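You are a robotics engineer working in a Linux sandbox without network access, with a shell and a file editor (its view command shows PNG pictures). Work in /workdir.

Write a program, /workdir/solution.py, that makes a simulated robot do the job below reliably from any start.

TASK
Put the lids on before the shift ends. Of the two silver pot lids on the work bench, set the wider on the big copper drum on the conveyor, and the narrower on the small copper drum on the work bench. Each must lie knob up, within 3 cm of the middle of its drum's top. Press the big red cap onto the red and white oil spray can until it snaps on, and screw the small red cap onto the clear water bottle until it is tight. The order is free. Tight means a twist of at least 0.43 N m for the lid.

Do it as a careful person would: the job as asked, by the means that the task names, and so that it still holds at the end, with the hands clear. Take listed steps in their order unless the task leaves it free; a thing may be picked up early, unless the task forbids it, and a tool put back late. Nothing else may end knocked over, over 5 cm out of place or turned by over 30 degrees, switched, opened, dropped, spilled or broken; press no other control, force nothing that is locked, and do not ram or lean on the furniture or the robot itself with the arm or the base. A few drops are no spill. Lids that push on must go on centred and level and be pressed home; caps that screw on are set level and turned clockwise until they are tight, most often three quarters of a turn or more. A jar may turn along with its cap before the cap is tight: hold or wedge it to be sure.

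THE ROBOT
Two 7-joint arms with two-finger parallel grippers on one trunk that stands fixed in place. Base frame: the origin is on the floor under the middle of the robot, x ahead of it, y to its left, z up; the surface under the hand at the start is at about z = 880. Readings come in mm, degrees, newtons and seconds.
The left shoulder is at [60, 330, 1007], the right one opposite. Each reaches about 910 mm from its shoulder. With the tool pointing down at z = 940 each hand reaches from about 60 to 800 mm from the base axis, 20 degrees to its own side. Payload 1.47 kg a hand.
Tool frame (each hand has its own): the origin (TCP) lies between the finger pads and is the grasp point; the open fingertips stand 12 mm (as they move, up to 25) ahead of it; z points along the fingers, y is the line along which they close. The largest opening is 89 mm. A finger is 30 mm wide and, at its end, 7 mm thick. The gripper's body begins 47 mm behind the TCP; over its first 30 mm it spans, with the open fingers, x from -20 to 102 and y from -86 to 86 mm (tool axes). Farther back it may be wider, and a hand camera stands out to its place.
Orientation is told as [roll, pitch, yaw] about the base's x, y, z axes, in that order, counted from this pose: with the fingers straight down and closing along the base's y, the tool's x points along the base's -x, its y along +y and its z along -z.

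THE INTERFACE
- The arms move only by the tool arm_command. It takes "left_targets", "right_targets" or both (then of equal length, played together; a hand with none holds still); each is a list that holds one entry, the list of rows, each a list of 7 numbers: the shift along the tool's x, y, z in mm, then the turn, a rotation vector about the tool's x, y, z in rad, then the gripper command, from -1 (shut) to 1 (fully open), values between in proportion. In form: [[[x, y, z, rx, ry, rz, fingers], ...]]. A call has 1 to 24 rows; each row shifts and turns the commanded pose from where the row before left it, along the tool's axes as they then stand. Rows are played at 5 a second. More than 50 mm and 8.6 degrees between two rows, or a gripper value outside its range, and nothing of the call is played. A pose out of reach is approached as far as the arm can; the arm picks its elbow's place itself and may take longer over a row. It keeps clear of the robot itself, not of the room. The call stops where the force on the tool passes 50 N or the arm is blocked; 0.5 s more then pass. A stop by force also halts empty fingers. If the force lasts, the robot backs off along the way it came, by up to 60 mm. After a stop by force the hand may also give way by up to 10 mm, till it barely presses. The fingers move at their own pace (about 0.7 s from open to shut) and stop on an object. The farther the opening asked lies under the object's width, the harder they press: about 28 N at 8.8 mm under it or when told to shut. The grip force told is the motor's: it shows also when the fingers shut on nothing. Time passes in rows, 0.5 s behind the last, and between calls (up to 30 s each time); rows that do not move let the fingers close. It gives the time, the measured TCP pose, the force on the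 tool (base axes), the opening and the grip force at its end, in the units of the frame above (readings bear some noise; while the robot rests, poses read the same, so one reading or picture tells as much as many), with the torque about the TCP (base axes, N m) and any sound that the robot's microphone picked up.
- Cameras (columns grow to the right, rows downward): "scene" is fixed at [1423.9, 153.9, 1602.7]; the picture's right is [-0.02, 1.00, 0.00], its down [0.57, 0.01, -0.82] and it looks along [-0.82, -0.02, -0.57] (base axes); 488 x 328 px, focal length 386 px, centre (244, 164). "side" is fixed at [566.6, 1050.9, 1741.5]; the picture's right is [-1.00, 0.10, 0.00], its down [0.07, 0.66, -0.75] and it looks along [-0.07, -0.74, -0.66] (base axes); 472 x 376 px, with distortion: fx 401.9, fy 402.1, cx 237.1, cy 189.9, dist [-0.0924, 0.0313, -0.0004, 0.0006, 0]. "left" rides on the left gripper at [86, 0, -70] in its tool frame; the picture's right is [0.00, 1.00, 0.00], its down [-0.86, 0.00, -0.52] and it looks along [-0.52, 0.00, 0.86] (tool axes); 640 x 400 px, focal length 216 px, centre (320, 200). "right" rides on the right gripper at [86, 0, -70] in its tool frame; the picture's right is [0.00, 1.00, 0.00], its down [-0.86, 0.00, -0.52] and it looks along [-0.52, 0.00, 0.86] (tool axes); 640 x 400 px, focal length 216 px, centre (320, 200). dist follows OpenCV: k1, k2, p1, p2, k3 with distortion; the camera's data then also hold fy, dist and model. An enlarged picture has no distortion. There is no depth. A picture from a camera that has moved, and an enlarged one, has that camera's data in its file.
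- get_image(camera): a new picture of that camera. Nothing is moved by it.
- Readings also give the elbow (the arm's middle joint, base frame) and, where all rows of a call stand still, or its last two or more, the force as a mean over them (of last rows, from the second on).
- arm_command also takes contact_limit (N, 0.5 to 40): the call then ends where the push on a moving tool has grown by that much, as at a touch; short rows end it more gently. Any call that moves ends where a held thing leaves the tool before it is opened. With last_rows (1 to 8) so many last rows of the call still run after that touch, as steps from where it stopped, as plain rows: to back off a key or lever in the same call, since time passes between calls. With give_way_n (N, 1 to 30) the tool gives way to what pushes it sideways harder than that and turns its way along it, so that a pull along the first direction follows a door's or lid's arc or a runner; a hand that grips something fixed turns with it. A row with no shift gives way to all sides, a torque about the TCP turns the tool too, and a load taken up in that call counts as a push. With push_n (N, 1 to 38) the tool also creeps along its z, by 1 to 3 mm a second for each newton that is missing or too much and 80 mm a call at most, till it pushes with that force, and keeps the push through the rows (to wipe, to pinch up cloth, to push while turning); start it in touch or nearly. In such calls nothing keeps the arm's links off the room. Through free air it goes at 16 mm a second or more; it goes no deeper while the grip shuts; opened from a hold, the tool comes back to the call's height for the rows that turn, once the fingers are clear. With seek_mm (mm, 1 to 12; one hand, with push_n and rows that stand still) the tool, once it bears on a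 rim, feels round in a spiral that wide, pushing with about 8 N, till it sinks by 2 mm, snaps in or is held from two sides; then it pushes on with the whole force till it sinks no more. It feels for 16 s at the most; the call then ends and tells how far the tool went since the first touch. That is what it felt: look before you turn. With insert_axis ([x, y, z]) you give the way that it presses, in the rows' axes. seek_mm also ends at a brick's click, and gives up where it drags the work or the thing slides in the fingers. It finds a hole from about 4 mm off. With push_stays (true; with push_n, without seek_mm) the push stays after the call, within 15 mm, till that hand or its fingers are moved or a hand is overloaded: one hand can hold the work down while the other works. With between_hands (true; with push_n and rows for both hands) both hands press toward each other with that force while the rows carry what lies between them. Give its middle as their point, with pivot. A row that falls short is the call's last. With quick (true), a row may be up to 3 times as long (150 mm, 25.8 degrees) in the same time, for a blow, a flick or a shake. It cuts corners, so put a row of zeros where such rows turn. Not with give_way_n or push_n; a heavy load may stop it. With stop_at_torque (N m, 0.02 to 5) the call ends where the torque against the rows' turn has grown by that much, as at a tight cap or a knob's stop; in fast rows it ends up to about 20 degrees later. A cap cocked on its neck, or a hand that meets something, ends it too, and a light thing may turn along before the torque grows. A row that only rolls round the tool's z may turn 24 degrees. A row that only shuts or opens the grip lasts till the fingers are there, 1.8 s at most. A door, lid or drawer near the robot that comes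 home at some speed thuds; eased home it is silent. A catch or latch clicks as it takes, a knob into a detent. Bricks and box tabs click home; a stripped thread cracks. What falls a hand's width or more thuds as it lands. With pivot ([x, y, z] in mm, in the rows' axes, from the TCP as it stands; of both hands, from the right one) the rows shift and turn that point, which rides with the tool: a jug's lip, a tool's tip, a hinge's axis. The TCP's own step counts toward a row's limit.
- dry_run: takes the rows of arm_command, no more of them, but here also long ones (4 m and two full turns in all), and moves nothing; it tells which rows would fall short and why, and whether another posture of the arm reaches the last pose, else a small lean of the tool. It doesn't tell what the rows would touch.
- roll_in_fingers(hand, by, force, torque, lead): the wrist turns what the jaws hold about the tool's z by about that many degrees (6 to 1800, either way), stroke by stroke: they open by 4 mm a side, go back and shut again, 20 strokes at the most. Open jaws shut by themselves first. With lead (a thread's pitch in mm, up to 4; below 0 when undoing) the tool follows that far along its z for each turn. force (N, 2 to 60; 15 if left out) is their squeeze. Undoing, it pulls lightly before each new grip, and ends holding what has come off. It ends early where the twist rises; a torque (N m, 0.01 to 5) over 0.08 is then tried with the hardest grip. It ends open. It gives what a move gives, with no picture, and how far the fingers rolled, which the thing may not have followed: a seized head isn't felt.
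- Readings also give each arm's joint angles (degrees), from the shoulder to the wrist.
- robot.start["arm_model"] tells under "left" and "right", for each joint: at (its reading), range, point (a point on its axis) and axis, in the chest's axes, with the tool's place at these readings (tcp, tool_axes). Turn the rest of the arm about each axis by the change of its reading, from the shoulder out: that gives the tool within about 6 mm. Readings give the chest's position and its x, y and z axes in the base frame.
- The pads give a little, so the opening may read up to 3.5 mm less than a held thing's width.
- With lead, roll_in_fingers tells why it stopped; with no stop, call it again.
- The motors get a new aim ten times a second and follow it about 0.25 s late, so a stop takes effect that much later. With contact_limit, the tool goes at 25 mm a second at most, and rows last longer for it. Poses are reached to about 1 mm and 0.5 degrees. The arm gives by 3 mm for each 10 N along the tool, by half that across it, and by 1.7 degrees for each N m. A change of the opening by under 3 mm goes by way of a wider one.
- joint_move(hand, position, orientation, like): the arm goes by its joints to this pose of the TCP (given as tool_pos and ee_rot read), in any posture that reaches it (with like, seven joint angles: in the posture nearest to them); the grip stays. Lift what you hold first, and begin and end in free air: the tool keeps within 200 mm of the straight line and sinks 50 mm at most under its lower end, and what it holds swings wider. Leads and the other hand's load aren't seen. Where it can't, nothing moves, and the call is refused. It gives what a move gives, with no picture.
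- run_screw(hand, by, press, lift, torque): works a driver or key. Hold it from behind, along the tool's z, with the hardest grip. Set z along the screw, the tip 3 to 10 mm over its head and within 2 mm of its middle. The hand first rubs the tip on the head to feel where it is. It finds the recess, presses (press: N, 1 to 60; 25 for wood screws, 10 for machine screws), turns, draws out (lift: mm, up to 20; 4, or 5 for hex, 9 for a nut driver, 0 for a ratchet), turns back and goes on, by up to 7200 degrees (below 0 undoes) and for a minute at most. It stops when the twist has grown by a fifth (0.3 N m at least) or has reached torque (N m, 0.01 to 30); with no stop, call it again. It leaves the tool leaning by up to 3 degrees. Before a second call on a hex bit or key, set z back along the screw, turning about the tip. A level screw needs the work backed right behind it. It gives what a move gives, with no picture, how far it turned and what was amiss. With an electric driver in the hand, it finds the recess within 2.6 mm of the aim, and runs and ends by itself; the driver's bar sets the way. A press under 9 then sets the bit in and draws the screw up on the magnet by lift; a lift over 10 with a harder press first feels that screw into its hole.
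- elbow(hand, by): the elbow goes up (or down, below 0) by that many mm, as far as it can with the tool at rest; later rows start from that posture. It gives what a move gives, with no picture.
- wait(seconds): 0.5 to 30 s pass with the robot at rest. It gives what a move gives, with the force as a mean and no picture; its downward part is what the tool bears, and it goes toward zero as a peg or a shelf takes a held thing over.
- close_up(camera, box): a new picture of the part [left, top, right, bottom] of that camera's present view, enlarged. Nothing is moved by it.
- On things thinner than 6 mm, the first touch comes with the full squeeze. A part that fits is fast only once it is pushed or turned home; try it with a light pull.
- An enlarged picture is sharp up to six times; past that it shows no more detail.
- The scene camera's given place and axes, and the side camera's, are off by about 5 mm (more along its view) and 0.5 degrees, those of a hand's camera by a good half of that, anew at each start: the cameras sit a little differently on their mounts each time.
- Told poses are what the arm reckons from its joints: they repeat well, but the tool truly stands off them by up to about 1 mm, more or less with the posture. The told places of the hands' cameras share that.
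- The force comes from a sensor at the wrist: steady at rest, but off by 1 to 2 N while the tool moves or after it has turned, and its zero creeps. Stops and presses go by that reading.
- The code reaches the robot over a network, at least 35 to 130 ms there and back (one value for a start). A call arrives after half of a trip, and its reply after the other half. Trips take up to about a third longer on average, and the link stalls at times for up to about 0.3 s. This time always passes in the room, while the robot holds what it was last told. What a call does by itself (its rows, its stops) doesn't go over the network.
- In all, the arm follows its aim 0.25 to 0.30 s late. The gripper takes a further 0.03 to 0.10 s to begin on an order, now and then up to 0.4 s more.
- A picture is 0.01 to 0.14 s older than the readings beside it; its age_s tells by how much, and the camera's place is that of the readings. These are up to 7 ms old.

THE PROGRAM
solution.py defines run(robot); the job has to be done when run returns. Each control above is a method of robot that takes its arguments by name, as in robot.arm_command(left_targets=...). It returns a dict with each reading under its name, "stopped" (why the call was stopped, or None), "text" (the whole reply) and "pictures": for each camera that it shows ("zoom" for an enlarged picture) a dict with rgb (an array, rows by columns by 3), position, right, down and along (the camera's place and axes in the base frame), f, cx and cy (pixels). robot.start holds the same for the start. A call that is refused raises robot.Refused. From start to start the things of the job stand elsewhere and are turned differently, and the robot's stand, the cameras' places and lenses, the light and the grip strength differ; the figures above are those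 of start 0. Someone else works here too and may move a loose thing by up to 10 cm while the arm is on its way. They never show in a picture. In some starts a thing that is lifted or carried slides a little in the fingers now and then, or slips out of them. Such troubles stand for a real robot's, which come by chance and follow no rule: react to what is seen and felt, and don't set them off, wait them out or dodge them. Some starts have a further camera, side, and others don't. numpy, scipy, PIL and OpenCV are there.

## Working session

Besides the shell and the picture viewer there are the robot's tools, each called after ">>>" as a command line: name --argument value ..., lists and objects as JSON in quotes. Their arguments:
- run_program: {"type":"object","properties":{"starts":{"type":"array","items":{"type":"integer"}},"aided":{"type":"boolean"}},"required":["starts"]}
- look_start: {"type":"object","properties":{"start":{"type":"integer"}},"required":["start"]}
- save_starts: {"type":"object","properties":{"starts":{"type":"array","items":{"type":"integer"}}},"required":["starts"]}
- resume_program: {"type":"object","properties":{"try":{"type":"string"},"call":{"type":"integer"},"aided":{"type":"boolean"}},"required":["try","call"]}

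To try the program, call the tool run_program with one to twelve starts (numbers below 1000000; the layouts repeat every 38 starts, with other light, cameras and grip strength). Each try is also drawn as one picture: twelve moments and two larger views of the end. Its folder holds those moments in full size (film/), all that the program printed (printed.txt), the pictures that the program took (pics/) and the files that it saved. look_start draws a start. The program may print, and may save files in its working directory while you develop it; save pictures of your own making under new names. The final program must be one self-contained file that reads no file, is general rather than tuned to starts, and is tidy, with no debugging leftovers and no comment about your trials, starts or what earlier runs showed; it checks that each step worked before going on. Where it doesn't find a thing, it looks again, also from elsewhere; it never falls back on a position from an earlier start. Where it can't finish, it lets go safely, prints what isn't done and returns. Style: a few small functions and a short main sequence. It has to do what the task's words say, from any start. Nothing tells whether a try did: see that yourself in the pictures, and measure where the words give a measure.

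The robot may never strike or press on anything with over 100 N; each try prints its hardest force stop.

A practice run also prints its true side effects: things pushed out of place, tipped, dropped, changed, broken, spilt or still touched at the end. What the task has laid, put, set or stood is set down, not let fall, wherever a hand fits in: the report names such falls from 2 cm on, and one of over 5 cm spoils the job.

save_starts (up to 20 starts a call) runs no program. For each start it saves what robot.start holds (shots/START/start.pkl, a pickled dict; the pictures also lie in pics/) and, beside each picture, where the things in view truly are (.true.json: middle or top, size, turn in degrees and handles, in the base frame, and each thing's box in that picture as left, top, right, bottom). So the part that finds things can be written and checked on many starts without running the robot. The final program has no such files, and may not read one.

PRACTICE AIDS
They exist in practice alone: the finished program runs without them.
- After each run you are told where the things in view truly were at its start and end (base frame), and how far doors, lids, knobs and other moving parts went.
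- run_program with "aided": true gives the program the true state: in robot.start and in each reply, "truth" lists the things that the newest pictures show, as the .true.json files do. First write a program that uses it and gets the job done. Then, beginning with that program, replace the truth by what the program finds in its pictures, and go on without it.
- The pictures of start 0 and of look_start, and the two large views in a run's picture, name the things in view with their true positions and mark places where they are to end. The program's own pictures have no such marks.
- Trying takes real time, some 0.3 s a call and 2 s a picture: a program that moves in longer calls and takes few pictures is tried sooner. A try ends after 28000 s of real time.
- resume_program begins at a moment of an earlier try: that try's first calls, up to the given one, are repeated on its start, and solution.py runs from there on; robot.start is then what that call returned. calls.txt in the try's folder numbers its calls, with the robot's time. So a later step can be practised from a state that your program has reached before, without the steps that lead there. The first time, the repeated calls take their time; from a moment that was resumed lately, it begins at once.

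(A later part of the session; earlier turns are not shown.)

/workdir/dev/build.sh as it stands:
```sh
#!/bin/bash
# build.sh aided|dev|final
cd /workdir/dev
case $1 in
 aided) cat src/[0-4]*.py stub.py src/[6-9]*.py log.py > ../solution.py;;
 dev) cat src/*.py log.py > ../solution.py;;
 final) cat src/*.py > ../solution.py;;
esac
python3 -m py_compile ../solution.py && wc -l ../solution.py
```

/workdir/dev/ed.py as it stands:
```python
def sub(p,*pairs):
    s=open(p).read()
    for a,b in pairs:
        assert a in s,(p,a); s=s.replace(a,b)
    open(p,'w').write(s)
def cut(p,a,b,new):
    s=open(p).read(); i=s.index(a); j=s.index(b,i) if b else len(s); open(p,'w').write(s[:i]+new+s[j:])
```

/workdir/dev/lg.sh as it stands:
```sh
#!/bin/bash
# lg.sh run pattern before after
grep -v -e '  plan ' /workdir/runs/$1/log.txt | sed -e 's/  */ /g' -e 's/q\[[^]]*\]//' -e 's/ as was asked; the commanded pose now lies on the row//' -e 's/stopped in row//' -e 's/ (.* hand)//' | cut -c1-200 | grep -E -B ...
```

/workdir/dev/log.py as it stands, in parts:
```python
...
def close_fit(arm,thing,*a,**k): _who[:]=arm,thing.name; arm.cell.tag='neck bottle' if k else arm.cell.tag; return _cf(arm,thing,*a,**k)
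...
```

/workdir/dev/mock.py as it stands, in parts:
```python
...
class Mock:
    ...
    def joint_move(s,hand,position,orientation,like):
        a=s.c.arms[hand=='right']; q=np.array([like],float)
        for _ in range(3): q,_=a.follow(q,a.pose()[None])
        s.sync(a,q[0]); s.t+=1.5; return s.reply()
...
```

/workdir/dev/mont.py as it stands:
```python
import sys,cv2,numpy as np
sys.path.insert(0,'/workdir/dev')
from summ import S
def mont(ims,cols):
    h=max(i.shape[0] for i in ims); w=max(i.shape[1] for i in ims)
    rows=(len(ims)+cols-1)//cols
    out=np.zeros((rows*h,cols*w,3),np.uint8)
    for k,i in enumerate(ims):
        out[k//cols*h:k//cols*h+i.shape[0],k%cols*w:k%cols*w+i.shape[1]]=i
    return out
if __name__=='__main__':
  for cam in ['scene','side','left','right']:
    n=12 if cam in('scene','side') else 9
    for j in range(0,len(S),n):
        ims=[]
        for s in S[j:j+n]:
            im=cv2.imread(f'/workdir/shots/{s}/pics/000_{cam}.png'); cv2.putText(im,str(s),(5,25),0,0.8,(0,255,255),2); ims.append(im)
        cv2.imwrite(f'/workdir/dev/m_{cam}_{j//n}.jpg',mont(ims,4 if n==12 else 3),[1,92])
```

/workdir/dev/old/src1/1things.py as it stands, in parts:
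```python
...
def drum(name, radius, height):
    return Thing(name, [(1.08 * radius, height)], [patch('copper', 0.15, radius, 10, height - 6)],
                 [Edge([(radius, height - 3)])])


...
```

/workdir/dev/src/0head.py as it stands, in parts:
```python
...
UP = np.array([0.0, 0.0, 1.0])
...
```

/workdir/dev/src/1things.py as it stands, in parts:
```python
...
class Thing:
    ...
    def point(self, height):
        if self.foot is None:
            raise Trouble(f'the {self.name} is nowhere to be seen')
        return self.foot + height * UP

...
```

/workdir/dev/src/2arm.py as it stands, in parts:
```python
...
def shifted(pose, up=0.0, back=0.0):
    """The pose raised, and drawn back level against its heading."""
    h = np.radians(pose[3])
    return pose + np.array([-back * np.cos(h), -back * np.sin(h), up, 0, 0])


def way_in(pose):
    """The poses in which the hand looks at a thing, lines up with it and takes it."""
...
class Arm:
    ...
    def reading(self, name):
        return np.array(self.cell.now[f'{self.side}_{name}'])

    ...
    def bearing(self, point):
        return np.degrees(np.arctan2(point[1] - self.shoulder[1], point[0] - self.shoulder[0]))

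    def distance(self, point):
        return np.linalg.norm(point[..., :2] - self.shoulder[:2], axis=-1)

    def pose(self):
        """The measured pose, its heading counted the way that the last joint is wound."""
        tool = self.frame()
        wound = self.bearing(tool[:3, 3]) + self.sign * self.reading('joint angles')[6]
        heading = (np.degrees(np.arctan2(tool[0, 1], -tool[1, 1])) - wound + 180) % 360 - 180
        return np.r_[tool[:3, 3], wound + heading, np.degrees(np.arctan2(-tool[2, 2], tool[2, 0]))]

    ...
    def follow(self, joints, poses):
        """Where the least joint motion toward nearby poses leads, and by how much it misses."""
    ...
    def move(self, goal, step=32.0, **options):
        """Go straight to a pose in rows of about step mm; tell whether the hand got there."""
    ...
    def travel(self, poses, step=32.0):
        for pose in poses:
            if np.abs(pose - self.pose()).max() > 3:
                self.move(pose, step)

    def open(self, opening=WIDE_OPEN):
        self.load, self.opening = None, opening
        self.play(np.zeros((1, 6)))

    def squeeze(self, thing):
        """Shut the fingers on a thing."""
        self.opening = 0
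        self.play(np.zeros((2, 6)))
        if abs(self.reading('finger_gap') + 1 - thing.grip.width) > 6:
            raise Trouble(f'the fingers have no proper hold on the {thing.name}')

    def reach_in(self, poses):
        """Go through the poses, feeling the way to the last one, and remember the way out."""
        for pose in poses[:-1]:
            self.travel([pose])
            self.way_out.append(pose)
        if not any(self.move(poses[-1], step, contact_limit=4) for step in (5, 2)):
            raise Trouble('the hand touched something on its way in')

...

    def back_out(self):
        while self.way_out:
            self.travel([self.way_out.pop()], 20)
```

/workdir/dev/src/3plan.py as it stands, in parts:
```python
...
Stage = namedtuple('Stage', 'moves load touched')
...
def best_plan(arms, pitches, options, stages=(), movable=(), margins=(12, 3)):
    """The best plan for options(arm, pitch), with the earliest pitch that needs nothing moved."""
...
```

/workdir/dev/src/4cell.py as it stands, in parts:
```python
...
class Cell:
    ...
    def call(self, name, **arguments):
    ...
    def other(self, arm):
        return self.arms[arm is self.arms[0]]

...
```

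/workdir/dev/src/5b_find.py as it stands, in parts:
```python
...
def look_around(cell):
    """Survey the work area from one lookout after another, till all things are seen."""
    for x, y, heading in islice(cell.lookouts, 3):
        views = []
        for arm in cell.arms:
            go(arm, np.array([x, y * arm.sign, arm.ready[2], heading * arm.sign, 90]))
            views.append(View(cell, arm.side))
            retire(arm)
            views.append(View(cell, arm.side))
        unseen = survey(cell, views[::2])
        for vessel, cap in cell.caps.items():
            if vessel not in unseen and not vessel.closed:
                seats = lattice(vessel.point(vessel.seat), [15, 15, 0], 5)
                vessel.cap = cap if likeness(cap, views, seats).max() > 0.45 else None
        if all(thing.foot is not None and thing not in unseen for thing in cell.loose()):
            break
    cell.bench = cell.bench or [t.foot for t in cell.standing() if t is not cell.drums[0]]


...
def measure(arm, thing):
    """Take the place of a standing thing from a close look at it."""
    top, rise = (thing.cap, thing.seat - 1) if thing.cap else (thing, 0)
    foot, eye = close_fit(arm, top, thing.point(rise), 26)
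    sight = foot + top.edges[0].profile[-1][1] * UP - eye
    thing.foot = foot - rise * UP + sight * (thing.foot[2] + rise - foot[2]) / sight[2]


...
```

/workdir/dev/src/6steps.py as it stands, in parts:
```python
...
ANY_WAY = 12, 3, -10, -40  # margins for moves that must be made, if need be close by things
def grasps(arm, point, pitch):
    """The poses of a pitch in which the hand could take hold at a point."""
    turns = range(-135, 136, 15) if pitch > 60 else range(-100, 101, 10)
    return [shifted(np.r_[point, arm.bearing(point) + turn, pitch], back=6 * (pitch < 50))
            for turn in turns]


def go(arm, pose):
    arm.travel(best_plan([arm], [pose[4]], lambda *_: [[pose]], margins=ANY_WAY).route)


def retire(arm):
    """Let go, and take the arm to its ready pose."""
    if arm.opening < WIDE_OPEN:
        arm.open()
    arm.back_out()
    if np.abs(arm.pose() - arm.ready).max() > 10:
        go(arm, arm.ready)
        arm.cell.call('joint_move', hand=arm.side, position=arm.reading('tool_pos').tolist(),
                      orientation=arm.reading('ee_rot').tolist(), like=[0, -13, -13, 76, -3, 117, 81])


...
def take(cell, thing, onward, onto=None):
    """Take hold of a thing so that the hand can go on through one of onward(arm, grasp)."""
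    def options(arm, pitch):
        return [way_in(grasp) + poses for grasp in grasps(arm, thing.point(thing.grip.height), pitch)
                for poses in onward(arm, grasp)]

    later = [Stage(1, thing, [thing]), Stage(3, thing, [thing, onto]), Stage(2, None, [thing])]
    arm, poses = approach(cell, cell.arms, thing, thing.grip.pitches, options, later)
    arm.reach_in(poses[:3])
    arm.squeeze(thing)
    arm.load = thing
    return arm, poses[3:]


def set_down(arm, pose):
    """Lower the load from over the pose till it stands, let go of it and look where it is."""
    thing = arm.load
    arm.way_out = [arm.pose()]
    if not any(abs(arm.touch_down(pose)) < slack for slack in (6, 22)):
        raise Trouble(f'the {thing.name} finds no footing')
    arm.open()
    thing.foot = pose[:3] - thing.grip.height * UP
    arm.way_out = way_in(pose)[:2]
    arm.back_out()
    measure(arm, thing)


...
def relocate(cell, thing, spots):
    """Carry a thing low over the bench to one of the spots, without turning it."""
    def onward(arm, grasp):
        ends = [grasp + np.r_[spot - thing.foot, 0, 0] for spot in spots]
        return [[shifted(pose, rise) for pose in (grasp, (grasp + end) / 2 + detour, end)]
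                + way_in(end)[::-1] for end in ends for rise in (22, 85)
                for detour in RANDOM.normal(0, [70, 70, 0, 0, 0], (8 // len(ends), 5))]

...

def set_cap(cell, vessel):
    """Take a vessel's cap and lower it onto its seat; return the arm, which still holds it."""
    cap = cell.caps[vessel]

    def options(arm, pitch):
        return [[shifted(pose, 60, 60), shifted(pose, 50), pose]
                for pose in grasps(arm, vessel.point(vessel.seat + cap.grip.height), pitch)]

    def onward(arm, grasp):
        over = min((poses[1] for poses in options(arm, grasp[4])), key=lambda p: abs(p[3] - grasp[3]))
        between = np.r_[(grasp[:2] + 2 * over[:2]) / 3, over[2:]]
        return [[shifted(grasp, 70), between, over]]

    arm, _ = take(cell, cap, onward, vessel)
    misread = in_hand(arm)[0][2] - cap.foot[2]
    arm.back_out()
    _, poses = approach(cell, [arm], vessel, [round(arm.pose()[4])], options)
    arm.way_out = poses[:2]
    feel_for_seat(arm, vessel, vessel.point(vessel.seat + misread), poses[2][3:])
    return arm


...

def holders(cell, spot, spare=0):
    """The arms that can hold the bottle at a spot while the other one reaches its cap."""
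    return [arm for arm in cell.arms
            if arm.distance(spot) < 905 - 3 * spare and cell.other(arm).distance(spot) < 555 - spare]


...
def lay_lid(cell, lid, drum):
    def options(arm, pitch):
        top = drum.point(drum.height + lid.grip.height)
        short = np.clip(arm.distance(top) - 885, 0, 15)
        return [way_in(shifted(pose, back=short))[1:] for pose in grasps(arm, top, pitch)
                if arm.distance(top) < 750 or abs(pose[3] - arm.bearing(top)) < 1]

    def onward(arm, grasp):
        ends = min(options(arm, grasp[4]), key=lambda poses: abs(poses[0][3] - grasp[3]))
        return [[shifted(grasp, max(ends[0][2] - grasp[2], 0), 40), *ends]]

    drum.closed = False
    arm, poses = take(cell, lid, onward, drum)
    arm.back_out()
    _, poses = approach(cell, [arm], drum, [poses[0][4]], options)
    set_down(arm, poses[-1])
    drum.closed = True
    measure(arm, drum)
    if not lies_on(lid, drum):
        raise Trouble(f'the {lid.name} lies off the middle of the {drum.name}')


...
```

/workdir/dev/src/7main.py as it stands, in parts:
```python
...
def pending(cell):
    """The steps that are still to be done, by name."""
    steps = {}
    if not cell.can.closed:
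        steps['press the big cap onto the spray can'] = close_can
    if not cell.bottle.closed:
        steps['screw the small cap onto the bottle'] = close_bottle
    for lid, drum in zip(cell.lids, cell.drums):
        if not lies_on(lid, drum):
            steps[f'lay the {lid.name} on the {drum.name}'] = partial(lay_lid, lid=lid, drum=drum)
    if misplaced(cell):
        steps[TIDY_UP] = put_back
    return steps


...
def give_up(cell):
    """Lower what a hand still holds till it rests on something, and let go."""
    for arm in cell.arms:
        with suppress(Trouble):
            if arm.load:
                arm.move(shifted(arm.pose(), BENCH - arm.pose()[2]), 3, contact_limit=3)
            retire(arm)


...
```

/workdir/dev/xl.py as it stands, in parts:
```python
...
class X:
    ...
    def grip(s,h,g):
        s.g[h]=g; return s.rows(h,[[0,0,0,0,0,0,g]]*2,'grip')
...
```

```bash
cd /workdir/dev && ./lg.sh 018_start84 '#79 ' 0 50 | cut -c1-150; ./lg.sh 018_start84 'Looking|Not done|==' | uniq | head -30; cat t27.py; cat lib.py
```

```text
 #79 [107] arm l [ 550.1 -181.1 909.2 -116.2 55.2] F[0. 0.8 3.5] Mz-0.02 gap 33.6  
 fit @32 left held small cap score 0.33 raw err [-7.5 -0.2 5. ] tilt 0
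 in hand [-25.4 -0.3 28.1]
 #83 [109] arm l [ 549.1 -181.2 951.9 -115.7 55.1] F[ 0.1 -0.1 0.1] Mz-0.01 gap 33.6  
 #84 [110] arm l [ 549.6 -181.6 981.6 -115.7 54.9] F[-0.2 -0.4 0.8] Mz-0.01 gap 33.6  
 #85 [112] arm l [ 517.2 -147.2 1074. -115.7 54.8] F[ 0.1 -0.3 0. ] Mz-0.01 gap 33.6  
 #86 [114] arm l [ 340.8 -239. 1142.6 -127.2 55.1] F[0.3 0.1 0.3] Mz-0.01 gap 33.6  
 #87 [116] arm l [ 209.1 -297.8 1193.3 -130.4 55.1] F[0.6 0.1 0.3] Mz-0.03 gap 33.6  
 survey @36 big drum:10 small drum:4 wide lid:4 narrow lid:2 bottle:9 TILT22 spray can:2
 fit @37 left measure bottle score 0.57 raw err [33.5 16.2 10.1] tilt 22
 measure bottle [ 141.2 -358.6 880. ] err [-34.8 -15.6 7. ]
Looking again, as there is no clear way for the hand.
== put_down left
 #93 [120] arm l [ 347.5 -221. 1086.4 -124.4 54.9] F[-0.3 -0.1 0.1] Mz0.01 gap 33.6  
 #94 [122] arm l [ 487.2 -142. 980. -117.8 55. ] F[-0.2 -0.2 0. ] Mz0.01 gap 33.6  
 #95 [123] arm l [ 497. -151.6 950.6 -117.9 55.3] F[-0.1 0. 0. ] Mz0.01 gap 33.6  
 #96 [124] arm l [ 496.5 -152.5 926.7 -118. 55.2] F[0. 0. 0.] Mz0.01 gap 33.6  4 
 #97 [127] arm l [ 496.7 -152.8 909.2 -117.9 54.9] F[ 0.2 -0.1 0.6] Mz0.0 gap 33.6  3  12: TOUCH' 
 #98 [128] arm l [ 496.7 -152.7 908.9 -118. 54.9] F[0. 0. 0.1] Mz0.0 gap 88.8  
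 #99 [130] arm l [ 496.7 -151.2 955.6 -117.9 55.4] F[ 0.1 -0.1 -0.1] Mz-0.02 gap 88.8  
 #100 [131] arm l [ 496.8 -152.6 982.4 -117.9 54.9] F[0.2 0. 0. ] Mz-0.02 gap 88.8  
 fit @39 left measure small cap score 0.56 raw err [ 2. 0.1 -1.2] tilt 0
 measure small cap [ 497.6 -151.5 880. ] err [-0.4 -0.5 0. ]
 #103 [133] arm l [ 436.4 -87.4 1158.6 -117.6 54.9] F[ 0.2 -0.1 0. ] Mz-0.03 gap 88.8  
 #104 [137] arm l [ 404.5 151.3 1235. -12.1 69.7] F[-0.3 0. -0.5] Mz0.01 gap 88.8  
 #105 [141] arm l [ 380.8 430.2 1279.7 94.8 90.2] F[ 0.5 -0.4 0.4] Mz-0.01 gap 88.8  
 #106 [142] joi l [ 381. 430.6 1279.4 94.7 90.2] F[ 0.5 -0.3 -0.1] Mz-0.01 gap 88.8  
 #107 [146] arm l [ 370. 274.1 1280.2 12.6 89.8] F[-0.2 -0.4 -0.5] Mz0.0 gap 88.8  
 #108 [149] arm l [ 359.7 120.3 1280.9 -70.2 89.7] F[-0.1 -0.2 0.1] Mz0.0 gap 88.8  
 #110 [152] arm l [ 363.7 285.5 1285.1 14.3 89. ] F[-0.3 -0.5 -0.4] Mz-0.01 gap 88.8  
 #111 [155] arm l [ 380.2 429.5 1280.8 94.9 89.9] F[ 0.3 -0.1 0.2] Mz-0.01 gap 88.8  
 #112 [156] joi l [ 380.3 429.3 1280.6 94.8 89.8] F[ 0.4 -0.2 -0.1] Mz-0.01 gap 88.8  
Looking again, as there is no clear way for the hand.
 #114 [159] arm l [ 429.9 424.9 1281.3 69.8 90.1] F[ 0. -0.2 -0.2] Mz-0.01 gap 88.8  
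 #115 [160] arm l [ 480.2 420.4 1280. 45.1 89.9] F[-0.2 -0.3 0. ] Mz0.0 gap 88.8  
 #117 [162] arm l [ 430.3 424.6 1279.4 70.1 90.1] F[ 0.1 -0.3 0. ] Mz-0.01 gap 88.8  
 #118 [163] arm l [ 379.9 430.1 1279. 95.1 89.9] F[ 0.8 -0.2 -0.3] Mz-0.01 gap 88.8  
 #119 [164] joi l [ 379.9 430.1 1279.5 95. 89.9] F[ 0.2 -0.2 0. ] Mz0.0 gap 88.8  
 #121 [166] arm r [ 429.4 -424.7 1280.9 -70.1 90. ] F[-0.2 -0.1 0.5] Mz0.0 gap 88.8  
 #122 [167] arm r [ 480.1 -419.9 1280.3 -44.8 89.9] F[-0.4 -0.3 0.9] Mz0.0 gap 88.8  
 #124 [169] arm r [ 430.2 -425.1 1279.4 -70. 90. ] F[0.1 0.5 0.6] Mz-0.01 gap 88.8  
 #125 [170] arm r [ 380.9 -430.4 1279.4 -94.8 90. ] F[0.1 0.2 0.5] Mz0.0 gap 88.8  
 #126 [171] joi r [ 380.7 -430.4 1278.9 -94.7 90. ] F[0.2 0.5 0.4] Mz-0.01 gap 88.8  
 survey @49 big drum:10 small drum:4 wide lid:4 narrow lid:2 bottle:39 TILT22 spray can:2 small cap:1 UNSEEN bottle
 #131 [177] arm l [ 349.6 352.2 1280.4 43.5 88.2] F[ 0.1 -0.3 -0.2] Mz0.0 gap 88.8  
 #132 [179] arm l [ 330.5 299.8 1279.8 0. 90.1] F[-0.2 -0.4 -0.5] Mz-0.01 gap 88.8  
 #134 [181] arm l [ 355.9 364.7 1279.6 47.8 90. ] F[ 0. -0.4 -0.3] Mz0.0 gap 88.8  
 #135 [183] arm l [ 379.6 429.4 1280.5 94.9 90.1] F[ 0. -0.1 0.1] Mz0.0 gap 88.8  
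 #136 [184] joi l [ 379.4 429.4 1280.6 94.7 90. ] F[ 0.3 -0.2 0.1] Mz-0.01 gap 88.8  
Looking again, as there is no clear way for the hand.
 #138 [187] arm l [ 425.3 329.5 1280.9 47.4 90.1] F[ 0. -0.4 -0.2] Mz-0.01 gap 88.8  
== close_can 
--
== close_bottle 
--
Looking again, as there is no clear way for the hand.
== put_down left
--
Looking again, as there is no clear way for the hand.
--
Looking again, as there is no clear way for the hand.
--
Looking again, as there is no clear way for the hand.
--
Looking again, as there is no clear way for the hand.
--
Looking again, as there is no clear way for the hand.
--
Looking again, as there is no clear way for the hand.
--
Looking again, as there is no clear way for the hand.
--
Looking again, as there is no clear way for the hand.
--
Looking again, as there is no clear way for the hand.
--
Looking again, as there is no clear way for the hand.
--
Looking again, as there is no clear way for the hand.
--
Looking again, as there is no clear way for the hand.
from lib import *
import copy
o=[]
for run in sorted(r for r in os.listdir('/workdir/runs') if r[:3] in sys.argv[1].split(',')):
    c,rec=load(run); n=5 if run<'017' else 7+('no side' not in open(f'/workdir/runs/{run}/log.txt').read(20))
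    V=[view(c,r) for r in rec[:n] if r['cam'] in('left','right')][:4]; f=rec[n]['feet']['bottle']; feet=lattice(f,[60,60,0],5); P=[]; S=[]
    for m in c.bottle.marks[:3]:
        u=copy.copy(c.bottle); u.marks=[m]; s=likeness(u,V,feet); P.append(np.average(feet,0,np.maximum(s-.8*s.max(),1e-9))); S.append(s.max())
    o.append(f"{run[9:]}:{apart(P[0],P[2]):.0f}/{apart(P[0],f):.0f}({S[0]:.1f})")
    if '84' in run: print(P,f)
print(' '.join(o))
import sys,time,pickle,glob; sys.path.insert(0,'/workdir/dev')
for _f in sorted(glob.glob('/workdir/dev/src/*.py')): exec(compile(open(_f).read(),_f,'exec'))
from mont import mont
np.set_printoptions(precision=2,suppress=True,linewidth=220)
NAMES={'metal lid':'wide lid','small pot lid':'narrow lid','drum small top':'small drum','second copper drum top':'big drum','penetrating oil can':'spray can','rinse water bottle':'bottle'}
def truths(L):
    out={}
    for t in L or []:
        n=NAMES.get(t['name']) or (t['name']=='lid' and ('big cap' if max(t['size'])>55 else 'small cap'))
        if n: out[n]=np.r_[t.get('centre',t.get('top'))[:2],880 if 'drum' in n else t['foot_top_z'][0]]
    return out
class R0:
    Refused=KeyError
    def __init__(s,start): s.start=start; s.pics=dict(start['pictures'])
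    def get_image(s,camera): return {'pictures':s.pics,'text':''}
    def close_up(s,camera,box): return {'pictures':{'zoom':s.pics[camera]},'text':''}
def load(run):
    s,rec=pickle.load(open(f'/workdir/runs/{run}/rec.pkl','rb')); return Cell(R0(s)),rec
def view(cell,r):
    cell.now.update(r['now'])
    for a in cell.arms:
        a.opening=r['arms'][a.side][0]; a.load=next((t for t in cell.things if t.name==r['arms'][a.side][1]),None)
    cell.robot.pics[r['cam']]=dict(r['pic'],rgb=cv2.imdecode(r['pic']['rgb'],1)); return View(cell,r['cam'],[0] if r['zoom'] else None)

def shot(s):
    import json
    d=pickle.load(open(f'/workdir/shots/{s}/start.pkl','rb')); T={}
    for f in glob.glob(f'/workdir/shots/{s}/pics/*.true.json'): T.update(truths(json.load(open(f))['things']))
    if s==1: T['big cap']=np.array([380,-20,880.])
    if 'big cap' in T: T.setdefault('small cap',T['big cap']+[220,-110,0])
    elif 'small cap' in T: T['big cap']=T['small cap']-[220,-110,0]
    return Cell(R0(d)),T

def alltruth(cell,rec):
    T=truths(cell.robot.start.get('truth'))
    for r in rec[:10]: T={**truths(r['truth']),**T}
    if 'big cap' in T: T.setdefault('small cap',T['big cap']+[220,-110,0])
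    elif 'small cap' in T: T['big cap']=T['small cap']-[220,-110,0]
    return T
def crop(v,f,h,txt,w=80):
    e=v.eye-f-h/2*UP; e/=np.linalg.norm(e); r=np.cross(UP,e); r/=np.linalg.norm(r); u=np.cross(e,r)
    a,b=np.meshgrid(np.arange(-w,w,1.),np.arange(130,-130,-1.)); im=sample(v.picture['rgb'],v.pixels(f+h/2*UP+a[...,None]*r+b[...,None]*u))[...,::-1].copy()
    cv2.putText(im,txt,(2,12),0,0.4,(0,255,255),1); return im
import os
LOOK=sorted(r for r in os.listdir('/workdir/runs') if r[:3] in('014','015'))
```

```bash
cd /workdir/dev && cp -r src old/src2 && python3 - <<'E'
from ed import *
sub('src/2arm.py',
('''    def back_out(self):
        while self.way_out:
            self.travel([self.way_out.pop()], 20)
''','''    def take_posture(self, joints, position):
        self.cell.call('joint_move', hand=self.side, position=position.tolist(),
                       orientation=self.reading('ee_rot').tolist(), like=[*map(float, joints)])

    def back_out(self):
        """Leave by the way in, and bend the elbow if the arm is then stretched."""
        while self.way_out:
            self.travel([self.way_out.pop()], 20)
        joints, position = self.reading('joint angles'), self.reading('tool_pos')
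        if joints[3] < 32:
            self.take_posture(joints + [0, -12, 0, 28, 0, 0, 0],
                              position + (self.shoulder - position) * [0.04, 0.04, 0])
'''))
sub('src/6steps.py',
('''        arm.cell.call('joint_move', hand=arm.side, position=arm.reading('tool_pos').tolist(),
                      orientation=arm.reading('ee_rot').tolist(), like=[0, -13, -13, 76, -3, 117, 81])
''','''        arm.take_posture([0, -13, -13, 76, -3, 117, 81], arm.reading('tool_pos'))
'''),
('''    arm.load = thing
    return''','''    arm.load, arm.way_out[-1] = thing, shifted(poses[2], 60)
    return'''),
("for slack in (6, 22)","for slack in (6, 6, 18)"),
('''        return [way_in(shifted(pose, back=short))[1:] for pose in grasps(arm, top, pitch)
                if arm.distance(top) < 750 or abs(pose[3] - arm.bearing(top)) < 1]
''','''        ways = [way_in(shifted(pose, back=short)) for pose in grasps(arm, top, pitch)
                if arm.distance(top) < 750 or abs(pose[3] - arm.bearing(top)) < 1]
        return [[over, pose, away] for away, over, pose in ways]
'''),
("0), 40), *ends]]","0), 40), *ends[:2]]]"),
("    set_down(arm, poses[-1])\n    drum.closed","    set_down(arm, poses[1])\n    drum.closed"),
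('''def holders(''','''def stand_up(cell, prop):
    """Draw a bottle that leans on the shoulder of one arm upright, by its neck, with the other."""
    def options(arm, pitch):
        return [way_in(pose) for pose in grasps(arm, bottle.point(bottle.seat), pitch)]

    arm, bottle = cell.other(prop), cell.bottle
    outward = (bottle.foot - prop.shoulder) * [1, 1, 0] / prop.distance(bottle.foot)
    upright, bottle.foot = bottle.foot + 42 * outward, bottle.foot - 25 * outward
    way = best_plan([arm], [55], options, [Stage(2, None, [bottle])], margins=ANY_WAY)
    arm.travel(way.route)
    measure(arm, bottle)
    arm.open(60)
    arm.reach_in(way_in(np.r_[bottle.point(bottle.seat), way.work[0, 3:]]))
    arm.squeeze(cell.caps[bottle])
    bottle.foot = upright
    *arm.way_out, pose = way_in(np.r_[bottle.point(bottle.seat + 4), way.work[0, 3:]])
    arm.move(pose, 3)


def holders('''))
sub('src/7main.py',
('''    steps = {}
''','''    steps = {}
    for arm in cell.arms:
        if cell.bottle.foot is not None and arm.distance(cell.bottle.foot) < 130:
            steps['stand the bottle up'] = partial(stand_up, prop=arm)
'''))
sub('src/5b_find.py',
('''            go(arm, np.array([x, y * arm.sign, arm.ready[2], heading * arm.sign, 90]))
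''','''            with suppress(Trouble):
                go(arm, np.array([x, y * arm.sign, arm.ready[2], heading * arm.sign, 90]))
'''))
sub('mock.py',("for _ in range(3): q,_=a.follow(q,a.pose()[None])","for _ in range(3): q,_=a.follow(q,np.r_[position,a.pose()[3:]][None])"))
E
./build.sh dev; grep -h -B1 -A6 '== relocate bottle' ../runs/019_start111/log.txt | grep -v plan | head -3 | cut -c1-150
```

```text
1150 ../solution.py
```

>>> run_program --starts '[122,148]' --aided true

```text
start 122: the program ran to its end; ended at 345 s after 265 calls; force stops 0; side effects: none; picture: runs/020_start122/film.png
truly, at the start (base frame, mm): metal lid middle [535.0, 24.0, 911.0], turned 49.0 degrees; second copper drum top top [868.0, -107.0, 1024.0], turned 87.0 degrees; small pot lid middle [320.0, 246.0, 911.0], turned 93.0 degrees; drum small top top [542.0, 295.0, 1000.0], turned -33.0 degrees; penetrating oil can middle [211.0, 51.0, 961.0], turned -77.0 degrees; rinse water bottle middle [176.0, -343.0, 1003.0], turned -77.0 degrees; lid middle [330.0, -70.0, 903.0], turned -90.0 degrees; small copper drum middle [542.0, 295.0, 940.0], turned 7.0 degrees; lid middle [550.0, -180.0, 891.0], turned -90.0 degrees
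truly, at the end (base frame, mm): metal lid middle [864.0, -107.0, 1055.0], turned -32.0 degrees; second copper drum top top [868.0, -107.0, 1024.0], turned 87.0 degrees; small pot lid middle [546.0, 295.0, 1031.0], turned 16.0 degrees; drum small top top [542.0, 295.0, 1000.0], turned -33.0 degrees; penetrating oil can middle [211.0, 50.0, 961.0], turned -77.0 degrees; rinse water bottle middle [216.0, -314.0, 1001.0], turned -82.0 degrees; lid middle [216.0, -314.0, 1115.0], turned -13.0 degrees; small copper drum middle [542.0, 295.0, 940.0], turned 7.0 degrees; sanding block middle [520.0, 520.0, 895.0], turned -10.0 degrees; bolt middle [438.0, 600.0, 889.0], turned -90.0 degrees

start 148: the program ran to its end; ended at 319 s after 240 calls; force stops 0; side effects: none; picture: runs/020_start148/film.png
truly, at the start (base frame, mm): metal lid middle [633.0, 330.0, 911.0], turned -90.0 degrees; second copper drum top top [933.0, 118.0, 1024.0], turned 124.0 degrees; small pot lid middle [291.0, 720.0, 911.0], turned 60.0 degrees; drum small top top [610.0, 600.0, 1000.0], turned -130.0 degrees; penetrating oil can middle [482.0, 416.0, 961.0], turned 165.0 degrees; rinse water bottle middle [382.0, 72.0, 1001.0], turned 175.0 degrees; lid middle [380.0, 230.0, 903.0], turned -90.0 degrees
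truly, at the end (base frame, mm): metal lid middle [922.0, 118.0, 1055.0], turned 176.0 degrees; second copper drum top top [933.0, 118.0, 1024.0], turned 124.0 degrees; small pot lid middle [603.0, 605.0, 1031.0], turned 72.0 degrees; drum small top top [610.0, 600.0, 1000.0], turned -130.0 degrees; penetrating oil can middle [480.0, 416.0, 961.0], turned 165.0 degrees; rinse water bottle middle [384.0, 72.0, 1001.0], turned 169.0 degrees; lid middle [480.0, 416.0, 1033.0], turned -136.0 degrees; lid middle [384.0, 72.0, 1116.0], turned -55.0 degrees; small copper drum middle [610.0, 600.0, 940.0], turned -90.0 degrees
```

```bash
cd /workdir/dev; python3 st.py 020; ./lg.sh 020_start122 'around @[78] ' 0 22 | cut -c1-150;  grep -v '  plan' ../runs/020_start122/log.txt | sed -e 's/  */ /g' | grep -A62 '== close_bottle' | cut -c1-170 | grep -v -e survey -e 'in hand' | tail -48
```

```text
020_start122 looks1 #37 left hand out of reach, approached as far as the arm can: row 1 (row 1: the arm is stretch; #41 MOVED bottle [ 6.7 35.4 0. ]; miss1; roll253
020_start148 looks1 miss0; roll311
 around @8 big drum:4 small drum:3 wide lid:0 narrow lid:1 bottle:8 TILT22 spray can:4 big cap:3 small cap:2
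 #25 [46] arm l [ 288.1 27.3 1265.9 -19.9 79.4] F[ 1.3 3. -0.5] Mz-0.09 gap 88.8  
 #26 [50] arm l [ 148.2 -340.9 1183.4 -132.6 55.2] F[ 1. 1.1 -0.8] Mz0.0 gap 88.8  
 fit @9 left measure bottle score 0.38 raw err [28. 13.8 14.4] tilt 22
 measure bottle [ 145.5 -355.7 880. ] err [-31.5 -13.7 6. ]
 #29 [52] arm l [ 147. -341.8 1183.2 -132.7 55.2] F[ 0.9 1.1 -0.5] Mz0.02 gap 60.1  
 #30 [53] arm l [ 145.8 -355.2 1183.7 -132.6 54.6] F[0.6 1. 0. ] Mz0.03 gap 60.1  
 #31 [54] arm l [ 145.3 -355.7 1157.6 -132.6 55.2] F[ 0.7 1.2 -0.3] Mz0.03 gap 60.1  
 #32 [57] arm l [ 145.2 -356.2 1107.5 -132.6 55.2] F[ 0.2 -0.1 0.1] Mz-0.01 gap 60.1  4 
 #33 [58] arm l [ 144.9 -356.4 1110.1 -132.4 55.2] F[ 0.5 -0.9 2.2] Mz-0.04 gap 30.4  
 #34 [64] arm l [ 210.5 -349. 1115. -132.7 54.2] F[-3.3 2.3 8.6] Mz0.03 gap 30.4  
 #35 [66] arm l [ 210.5 -349.5 1115. -132.7 54.2] F[0. 0.1 0.1] Mz0.0 gap 88.8  
 #36 [67] arm l [ 217.6 -351.6 1155.7 -132.8 55.6] F[-0.1 -0.5 -0.1] Mz-0.03 gap 88.8  
 #37 [68] arm l [ 215.7 -351. 1163.8 -132.5 55.5] F[-0.2 -0.2 -0.2] Mz0.0 gap 88.8  ['left hand out of reach, approached as far as the arm can: row 1 
 #38 [69] joi l [ 209.9 -323.3 1164.1 -132.5 55.4] F[ 0.5 0.1 -0.2] Mz-0.03 gap 88.8  
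 #39 [74] arm l [ 298.1 38.8 1271.3 -19.4 95. ] F[ 0.5 1.9 -0.6] Mz0.02 gap 88.8  
 #40 [78] arm l [ 380.5 430.1 1280.8 94.8 90. ] F[0.3 0.6 0. ] Mz0.0 gap 88.8  
 #41 [79] joi l [ 380.4 429.8 1280.8 94.6 89.9] F[ 0. 0.9 -0.1] Mz0.0 gap 88.8  
 survey @14 big drum:4 small drum:3 wide lid:0 narrow lid:1 bottle:5 spray can:4 big cap:3 small cap:2 MOVED bottle [ 6.7 35.4 0. ]
== close_can 
 #46 [83] arm l [ 447.1 160. 1152.2 65.3 89.2] F[ 0. 1.3 -0.3] Mz0.0 gap 88.8  
 #47 [86] arm l [331.4 -71.3 995.7 64.2 89.9] F[-0.1 1.2 -0.5] Mz0.01 gap 88.8  
 #48 [87] arm l [332.5 -70.3 989.3 64.1 90.1] F[ 0.1 1.5 -0.4] Mz0.0 gap 88.8  
 #107 [141] arm r [ 552.2 -182.6 904.9 -103. 90.1] F[0.1 0.2 0.1] Mz0.01 gap 34.5 q[ 10 12 6 112 -1 56 121] 
 fit @45 right held small cap score 0.39 raw err [ 1.4 -2.2 0.8] tilt 0
 #111 [144] arm r [ 551.6 -182.2 966.2 -103. 89.8] F[ 0.3 0.1 -0.4] Mz-0.02 gap 34.5 q[ 11 8 6 107 -1 65 121] 
 #112 [145] arm r [ 552.2 -183.6 980.7 -103.5 90.2] F[ 0. 0. -0.2] Mz-0.01 gap 34.5 q[ 10 8 6 106 -1 66 121] 
 #113 [147] arm r [ 461.9 -210.4 1074. -103.5 90.1] F[ 0.3 0. -0.1] Mz0.0 gap 34.5 q[ 10 -12 6 112 1 80 119] 
 #114 [148] arm r [ 355.5 -235.8 1133.7 -109.1 90.1] F[ 0.2 0. -0.3] Mz-0.01 gap 34.5 q[ 9 -31 6 118 3 93 123] 
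 #115 [150] arm r [ 246. -261.5 1194.3 -114.9 90.2] F[ 0.5 0. -0.2] Mz0.01 gap 34.5 q[ 8 -46 5 115 4 110 128] 
 fit @51 right measure bottle score 0.68 raw err [ 0.5 -2.8 4.6] tilt 0
 measure bottle [ 219.1 -315.3 880. ] err [ 2.1 -2.3 0. ]
 fit @53 right held small cap score 0.52 raw err [ 2.2 -3. 0.5] tilt 0
 #125 [154] arm r [ 215.6 -315. 1194.6 -114.9 89.9] F[-0.1 0.1 -0.1] Mz0.0 gap 34.5 q[ 9 -52 -1 118 -1 115 122] 
 #126 [156] arm r [ 216.3 -313.4 1152.7 -114.9 89.9] F[0.2 0. 0.1] Mz0.0 gap 34.5 q[ 9 -57 -1 127 -1 110 123] 4 
 #127 [158] arm r [ 216.5 -313.6 1147.8 -114.9 89.9] F[-0.2 0. 0.1] Mz0.0 gap 34.5 q[ 9 -57 -1 128 -1 109 123] 3 stopped in row 4 (right hand): TOUCH as was asked; the co
 fit @55 right held small cap score 0.51 raw err [ 2.1 -3.5 0.3] tilt 0
 fit @57 right neck bottle score 0.39 raw err [ 1.7 -2.7 0. ] tilt 0
 #133 [160] arm r [ 216.4 -313.5 1152.6 -114.8 89.9] F[-0.1 0. -0.3] Mz0.0 gap 34.5 q[ 9 -56 -1 127 -1 110 123] 
 #134 [161] arm r [ 215.6 -314.2 1152.7 -115.4 89.9] F[ 0. -0.1 -0.1] Mz0.0 gap 34.5 q[ 8 -57 -1 127 -1 110 123] 
 #135 [164] arm r [ 216.2 -314.6 1132.4 -115.3 89.9] F[-0.5 -0.2 0.1] Mz0.0 gap 34.5 q[ 8 -59 -1 132 -1 107 123] 3 stopped in row 12 (right hand): TOUCH as was asked; the
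 fit @59 right held small cap score 0.51 raw err [ 1.7 -2.7 -0.3] tilt 0
 #139 [166] arm r [ 216.2 -314.6 1132.4 -114.8 89.9] F[-0.1 0. 0. ] Mz0.01 gap 88.8 q[ 8 -59 -1 132 -1 107 122] 
 #140 [167] arm r [ 218.9 -315.7 1184.5 -115.3 90. ] F[ 0. -0.2 -0.2] Mz0.0 gap 88.8 q[ 7 -53 -1 120 -1 113 122] 
 #141 [169] arm r [ 244.1 -260.6 1194.6 -114.8 90.2] F[ 0.2 -0.1 0.2] Mz0.01 gap 88.8 q[ 8 -46 5 115 4 111 128] 
 fit @61 right measure small cap score 0.61 raw err [ 1.5 -2.7 1.3] tilt 0
 measure bottle [ 218.7 -315.7 880. ] err [ 1.7 -2.7 0. ]
 #144 [171] arm r [ 316.1 -351.5 1246.4 -104.3 87.4] F[ 0.1 -0.1 0.1] Mz-0.02 gap 88.8 q[ 9 -30 -6 97 -6 114 106] 
 #145 [172] arm r [ 379.1 -430.6 1280.9 -95.1 89.9] F[-0.2 0. -0.1] Mz0.0 gap 88.8 q[ 9 -14 -19 76 -5 117 83] 
 #146 [173] joi r [ 379.1 -429.8 1281.3 -95.1 89.9] F[-0.1 0. -0.2] Mz0.0 gap 88.8 q[ 2 -13 -14 76 -4 117 82] 
== hold_bottle 
 #147 [178] arm l [ 351.7 110.2 1217.7 -55. 95. ] F[ 0.1 -0.5 0. ] Mz0.0 gap 88.8 q[ 31 -10 6 85 -1 110 -18] 
 #148 [183] arm l [ 286.1 -253.1 1140.4 -135.9 6. ] F[-0.1 -2.5 0.3] Mz-0.25 gap 88.8 q[ 51 22 -7 90 86 89 -113] 
 fit @67 left measure small cap score 0.59 raw err [0.5 0.9 1.8] tilt 0
 measure bottle [ 214.7 -313.9 880. ] err [-2.3 -0.9 0. ]
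 #155 [184] arm l [ 280.3 -250.4 1140. -136.3 6. ] F[-0.2 -2.6 0.3] Mz-0.25 gap 88.8 q[ 51 22 -6 92 86 89 -113] 
 #156 [186] arm l [ 280.6 -251.5 1009.4 -136.3 6. ] F[ 0. -2.3 0.5] Mz-0.24 gap 88.8 q[ 52 31 -7 97 88 89 -128] 
 #157 [190] arm l [ 218.4 -310.9 1010.7 -135.9 6. ] F[ 0.3 0.4 -0.2] Mz0.0 gap 88.8 q[ 58 32 -2 96 92 79 -127] 4 
 #158 [192] arm l [ 219.5 -310.8 1011.1 -135.9 5.7] F[0.4 0.3 0.1] Mz0.0 gap 70.9 q[ 58 32 -2 96 92 80 -127] 
== screw_cap right bottle
 #159 [194] arm r [ 305.9 -380. 1260.4 -99.5 94.8] F[-0.3 0.1 0.1] Mz-0.01 gap 88.8 q[ -2 -30 -8 94 1 116 91] 
 #160 [195] arm r [ 215.3 -313.6 1181.1 -113.9 90.2] F[ 0.3 0.4 -0.2] Mz0.01 gap 88.8 q[ -8 -54 5 121 4 113 110] 
 fit @73 right measure small cap score 0.67 raw err [ 1.6 -2.5 1. ] tilt 0
 measure bottle [ 217.7 -316.5 880. ] err [ 1.7 -2.5 0. ]
 #167 [199] arm r [ 216.8 -315.1 1181.4 -23.9 90.5] F[0. 0. 0.1] Mz0.0 gap 88.8 q[ 30 -54 -8 120 -7 114 46] 
 #168 [202] arm r [ 216.8 -315.7 1181.5 66. 89.8] F[0. 0.3 0. ] Mz0.0 gap 88.8 q[ 67 -62 -17 119 -18 121 -17] 
 fit @75 right measure small cap score 0.60 raw err [ 1.2 -1. 0.8] tilt 0
 measure bottle [ 215.5 -312.7 880. ] err [-0.5 1.3 0. ]
 #171 [205] arm r [ 217.2 -315.1 1131.6 65.7 90.1] F[-0.1 0. 0. ] Mz0.0 gap 88.8 q[ 66 -68 -18 130 -19 116 -16] 4 
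 #172 [207] arm r [ 216.2 -314.4 1131.9 65.9 90. ] F[-1.6 0.6 0.6] Mz0.03 gap 34.5 q[ 66 -68 -18 130 -19 116 -16] 
 #173 [232] rol r [ 215.6 -313. 1128.6 -22.7 90.1] F[ 0.1 -0.2 -0. ] Mz0.0 gap 51.6 q[ 17 -59 -4 132 -4 107 37] the twist at the wrist rose to the torque asked for ['fing
```

View /workdir/runs/020_start122/film.png

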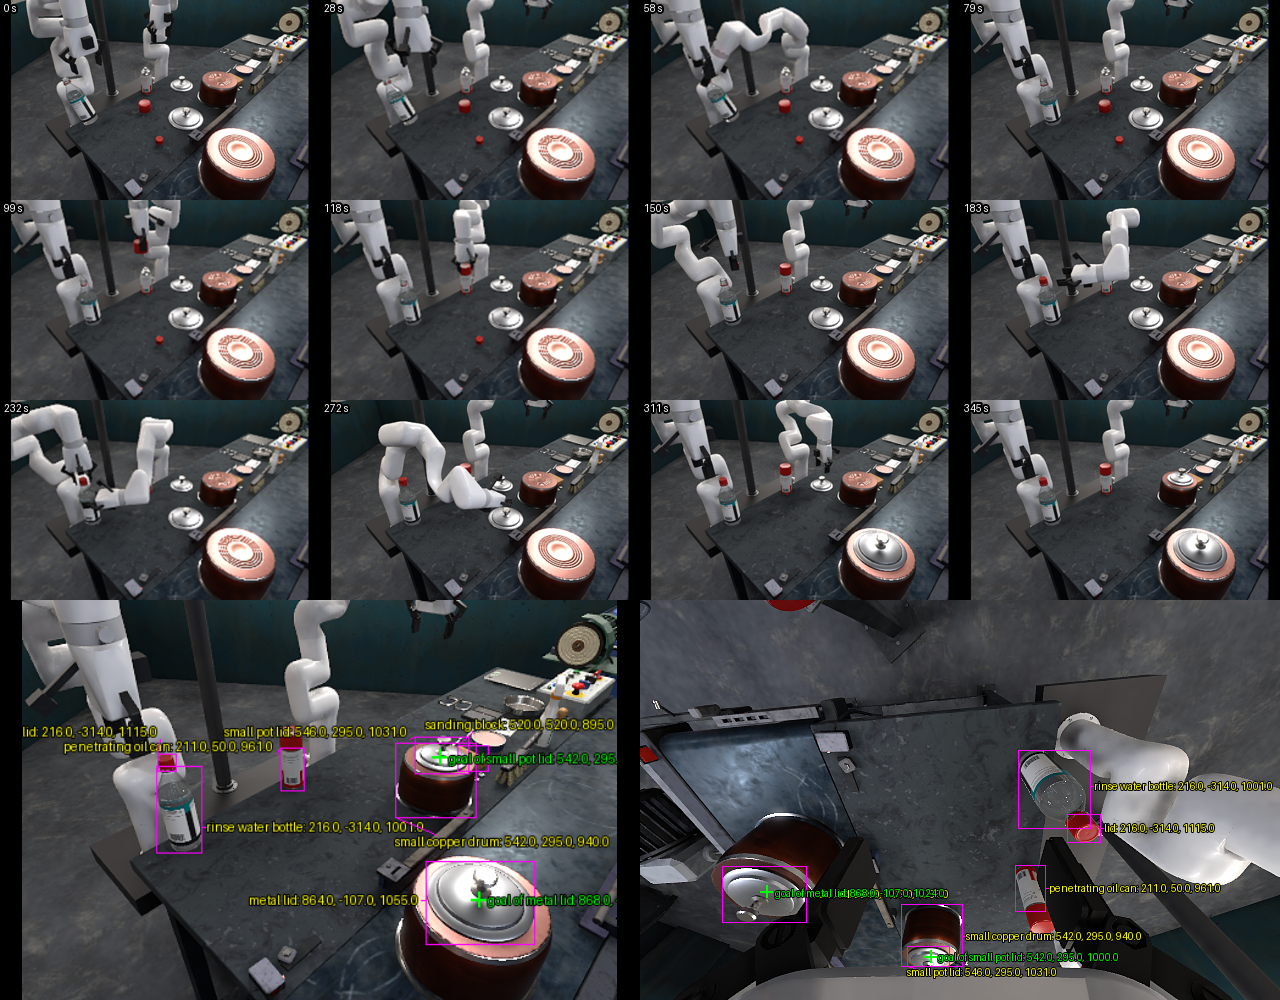

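```bash
cd /workdir/dev && python3 - <<'E'
from ed import *
cut('src/6steps.py','def stand_up(','def holders(','''def stand_up(cell, prop):
    """Draw a bottle that leans on the shoulder of one arm upright, by its neck, with the other."""
    arm, bottle = cell.other(prop), cell.bottle
    neck = bottle.foot + (prop.shoulder - bottle.foot) * [0.2, 0.2, 0]
    options = partial(ways_down, point=neck + bottle.seat * UP)
    way = best_plan([arm], [55], options, [Stage(2, None, [bottle])], margins=ANY_WAY)
    arm.travel(way.route)
    neck, _ = close_fit(arm, bottle, neck, 26, rise=0)
    pose = np.r_[neck + bottle.seat * UP, way.work[0, 3:]]
    arm.open(60)
    arm.reach_in([shifted(pose, 50), pose])
    arm.squeeze(cell.caps[bottle])
    bottle.foot = neck + 2.7 * (bottle.foot - neck)
    pose = np.r_[bottle.point(bottle.seat + 6), pose[3:]]
    arm.way_out = [shifted(pose, 45, 25)]
    arm.move(pose, 3)


''')
cut('src/6steps.py','def set_cap(','    def onward(arm, grasp):\n        over','''def ways_down(arm, pitch, point):
    """The ways for the hand to look at a point from beside and then come straight down to it."""
    return [[shifted(pose, 60, 60), shifted(pose, 50), pose] for pose in grasps(arm, point, pitch)]


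def set_cap(cell, vessel):
    """Take a vessel's cap and lower it onto its seat; return the arm, which still holds it."""
    cap = cell.caps[vessel]

    def options(arm, pitch):
        return ways_down(arm, pitch, vessel.point(vessel.seat + cap.grip.height))

''')
E
./build.sh dev; for d in ../runs/01[6-9]*/ ../runs/02*/; do grep -v '  plan' $d/log.txt | sed -e 's/  */ /g' -e 's/q\[[^]]*\]//' | grep -B3 'not in the fingers' | grep -e '#' -e Looking| cut -c1-130 | sed "s|^|$(basename $d) |"; done
```

```text
1153 ../solution.py
016_start78  #81 [103] arm r [ 603.7 -230.6 954.6 -49.4 89.9] F[ 0.2 -0.1 0. ] Mz0.0 gap 34.4  
016_start78  #82 [104] arm r [ 604.1 -231. 981.4 -49.4 90. ] F[ 0. 0. -0.2] Mz0.0 gap 34.4  
016_start78  #83 [106] arm r [ 603.7 -231.4 979.5 -49.4 90.2] F[-0.2 -0.2 -0.7] Mz0.02 gap 0.0  stopped in row 1 (right hand): the held thing 
016_start78 Looking again, as the small cap is not in the fingers.
016_start79  #87 [112] arm r [ 596. -281.2 980.6 -115.5 90.2] F[-0.2 0.4 -0.2] Mz0.0 gap 33.6  
016_start79  #88 [114] arm r [ 549.4 -284.7 1074.3 -115.4 89.9] F[-0.3 0.2 0.5] Mz0.0 gap 33.6  
016_start79  #89 [115] arm r [ 487.2 -312.5 1132.5 -122.5 90.3] F[ 0.4 0.3 -0.2] Mz0.01 gap 0.0  ['heard: thud']
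016_start79 Looking again, as the small cap is not in the fingers.
017_start83  #391 [440] arm l [ 248.3 121.5 1009.7 12.4 90.5] F[ 0.1 -0.1 -2.5] Mz0.0 gap 37.4  
017_start83  #392 [442] arm l [ 278.3 155.6 1099.6 29.7 90.2] F[ 0. -0.2 -2.7] Mz0.0 gap 37.4  
017_start83  #393 [444] arm l [ 449.4 229. 1101.6 22.1 90.4] F[-0.1 0.4 -1.8] Mz0.0 gap 0.0  stopped in row 8 (left hand): the held thing left
017_start83 Looking again, as the narrow lid is not in the fingers.
017_start85  #177 [251] arm l [647.5 76.1 979.2 27.6 29.9] F[ 0.5 -0.2 -3.4] Mz0.06 gap 37.5  
017_start85  #178 [253] arm l [ 604.4 53.5 1045.3 27.1 30. ] F[ 0.2 0.3 -3.5] Mz-0.01 gap 37.5  
017_start85  #179 [255] arm l [ 726.5 27.5 1147.3 8. 30.2] F[ 0. 0.2 -0.1] Mz-0.03 gap 0.0  stopped in row 6 (left hand): the held thing left 
017_start85 Looking again, as the wide lid is not in the fingers.
017_start88  #276 [260] arm r [584.3 -81.4 950.9 -79.9 89.9] F[ 0.4 -0.1 -0.3] Mz0.01 gap 34.1  
017_start88  #277 [262] arm r [584.5 -81.2 925.6 -79.9 89.9] F[-0.2 0.1 -0.1] Mz0.0 gap 34.1  4 
017_start88  #278 [262] arm r [584.8 -80.8 926.4 -79.9 89.9] F[0.3 0. 0. ] Mz0.01 gap 0.0  3 stopped in row 1 (right hand): TOUCH as was asked
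017_start88 Looking again, as the small cap is not in the fingers.
017_start89  #193 [269] arm l [241.6 140.7 934.4 88.8 89.9] F[-0.7 0.1 0.1] Mz0.0 gap 89.0  4 
017_start89  #194 [271] arm l [242.2 141.2 934.6 89.2 89.9] F[-0.3 -0. 0.5] Mz0.02 gap 37.8  
017_start89  #195 [273] arm l [240.8 140.7 984.9 88.7 90. ] F[-0.2 0.1 -0.2] Mz-0.01 gap 0.0  stopped in row 3 (left hand): the held thing lef
017_start89 Looking again, as the narrow lid is not in the fingers.
019_start101  #163 [236] arm l [607.7 86.9 935.3 -4.1 30.2] F[ 0.1 -0.5 0.2] Mz-0.03 gap 37.2  
019_start101  #164 [238] arm l [597.8 88.2 980.7 -4.2 29.9] F[0.1 0.1 0.1] Mz-0.01 gap 26.2  
019_start101  #165 [239] arm l [591.7 88.2 990.8 -4.2 29.6] F[0.4 0. 1.7] Mz-0.02 gap 0.0  stopped in row 3 (left hand): the held thing left th
019_start101 Looking again, as the wide lid is not in the fingers.
```

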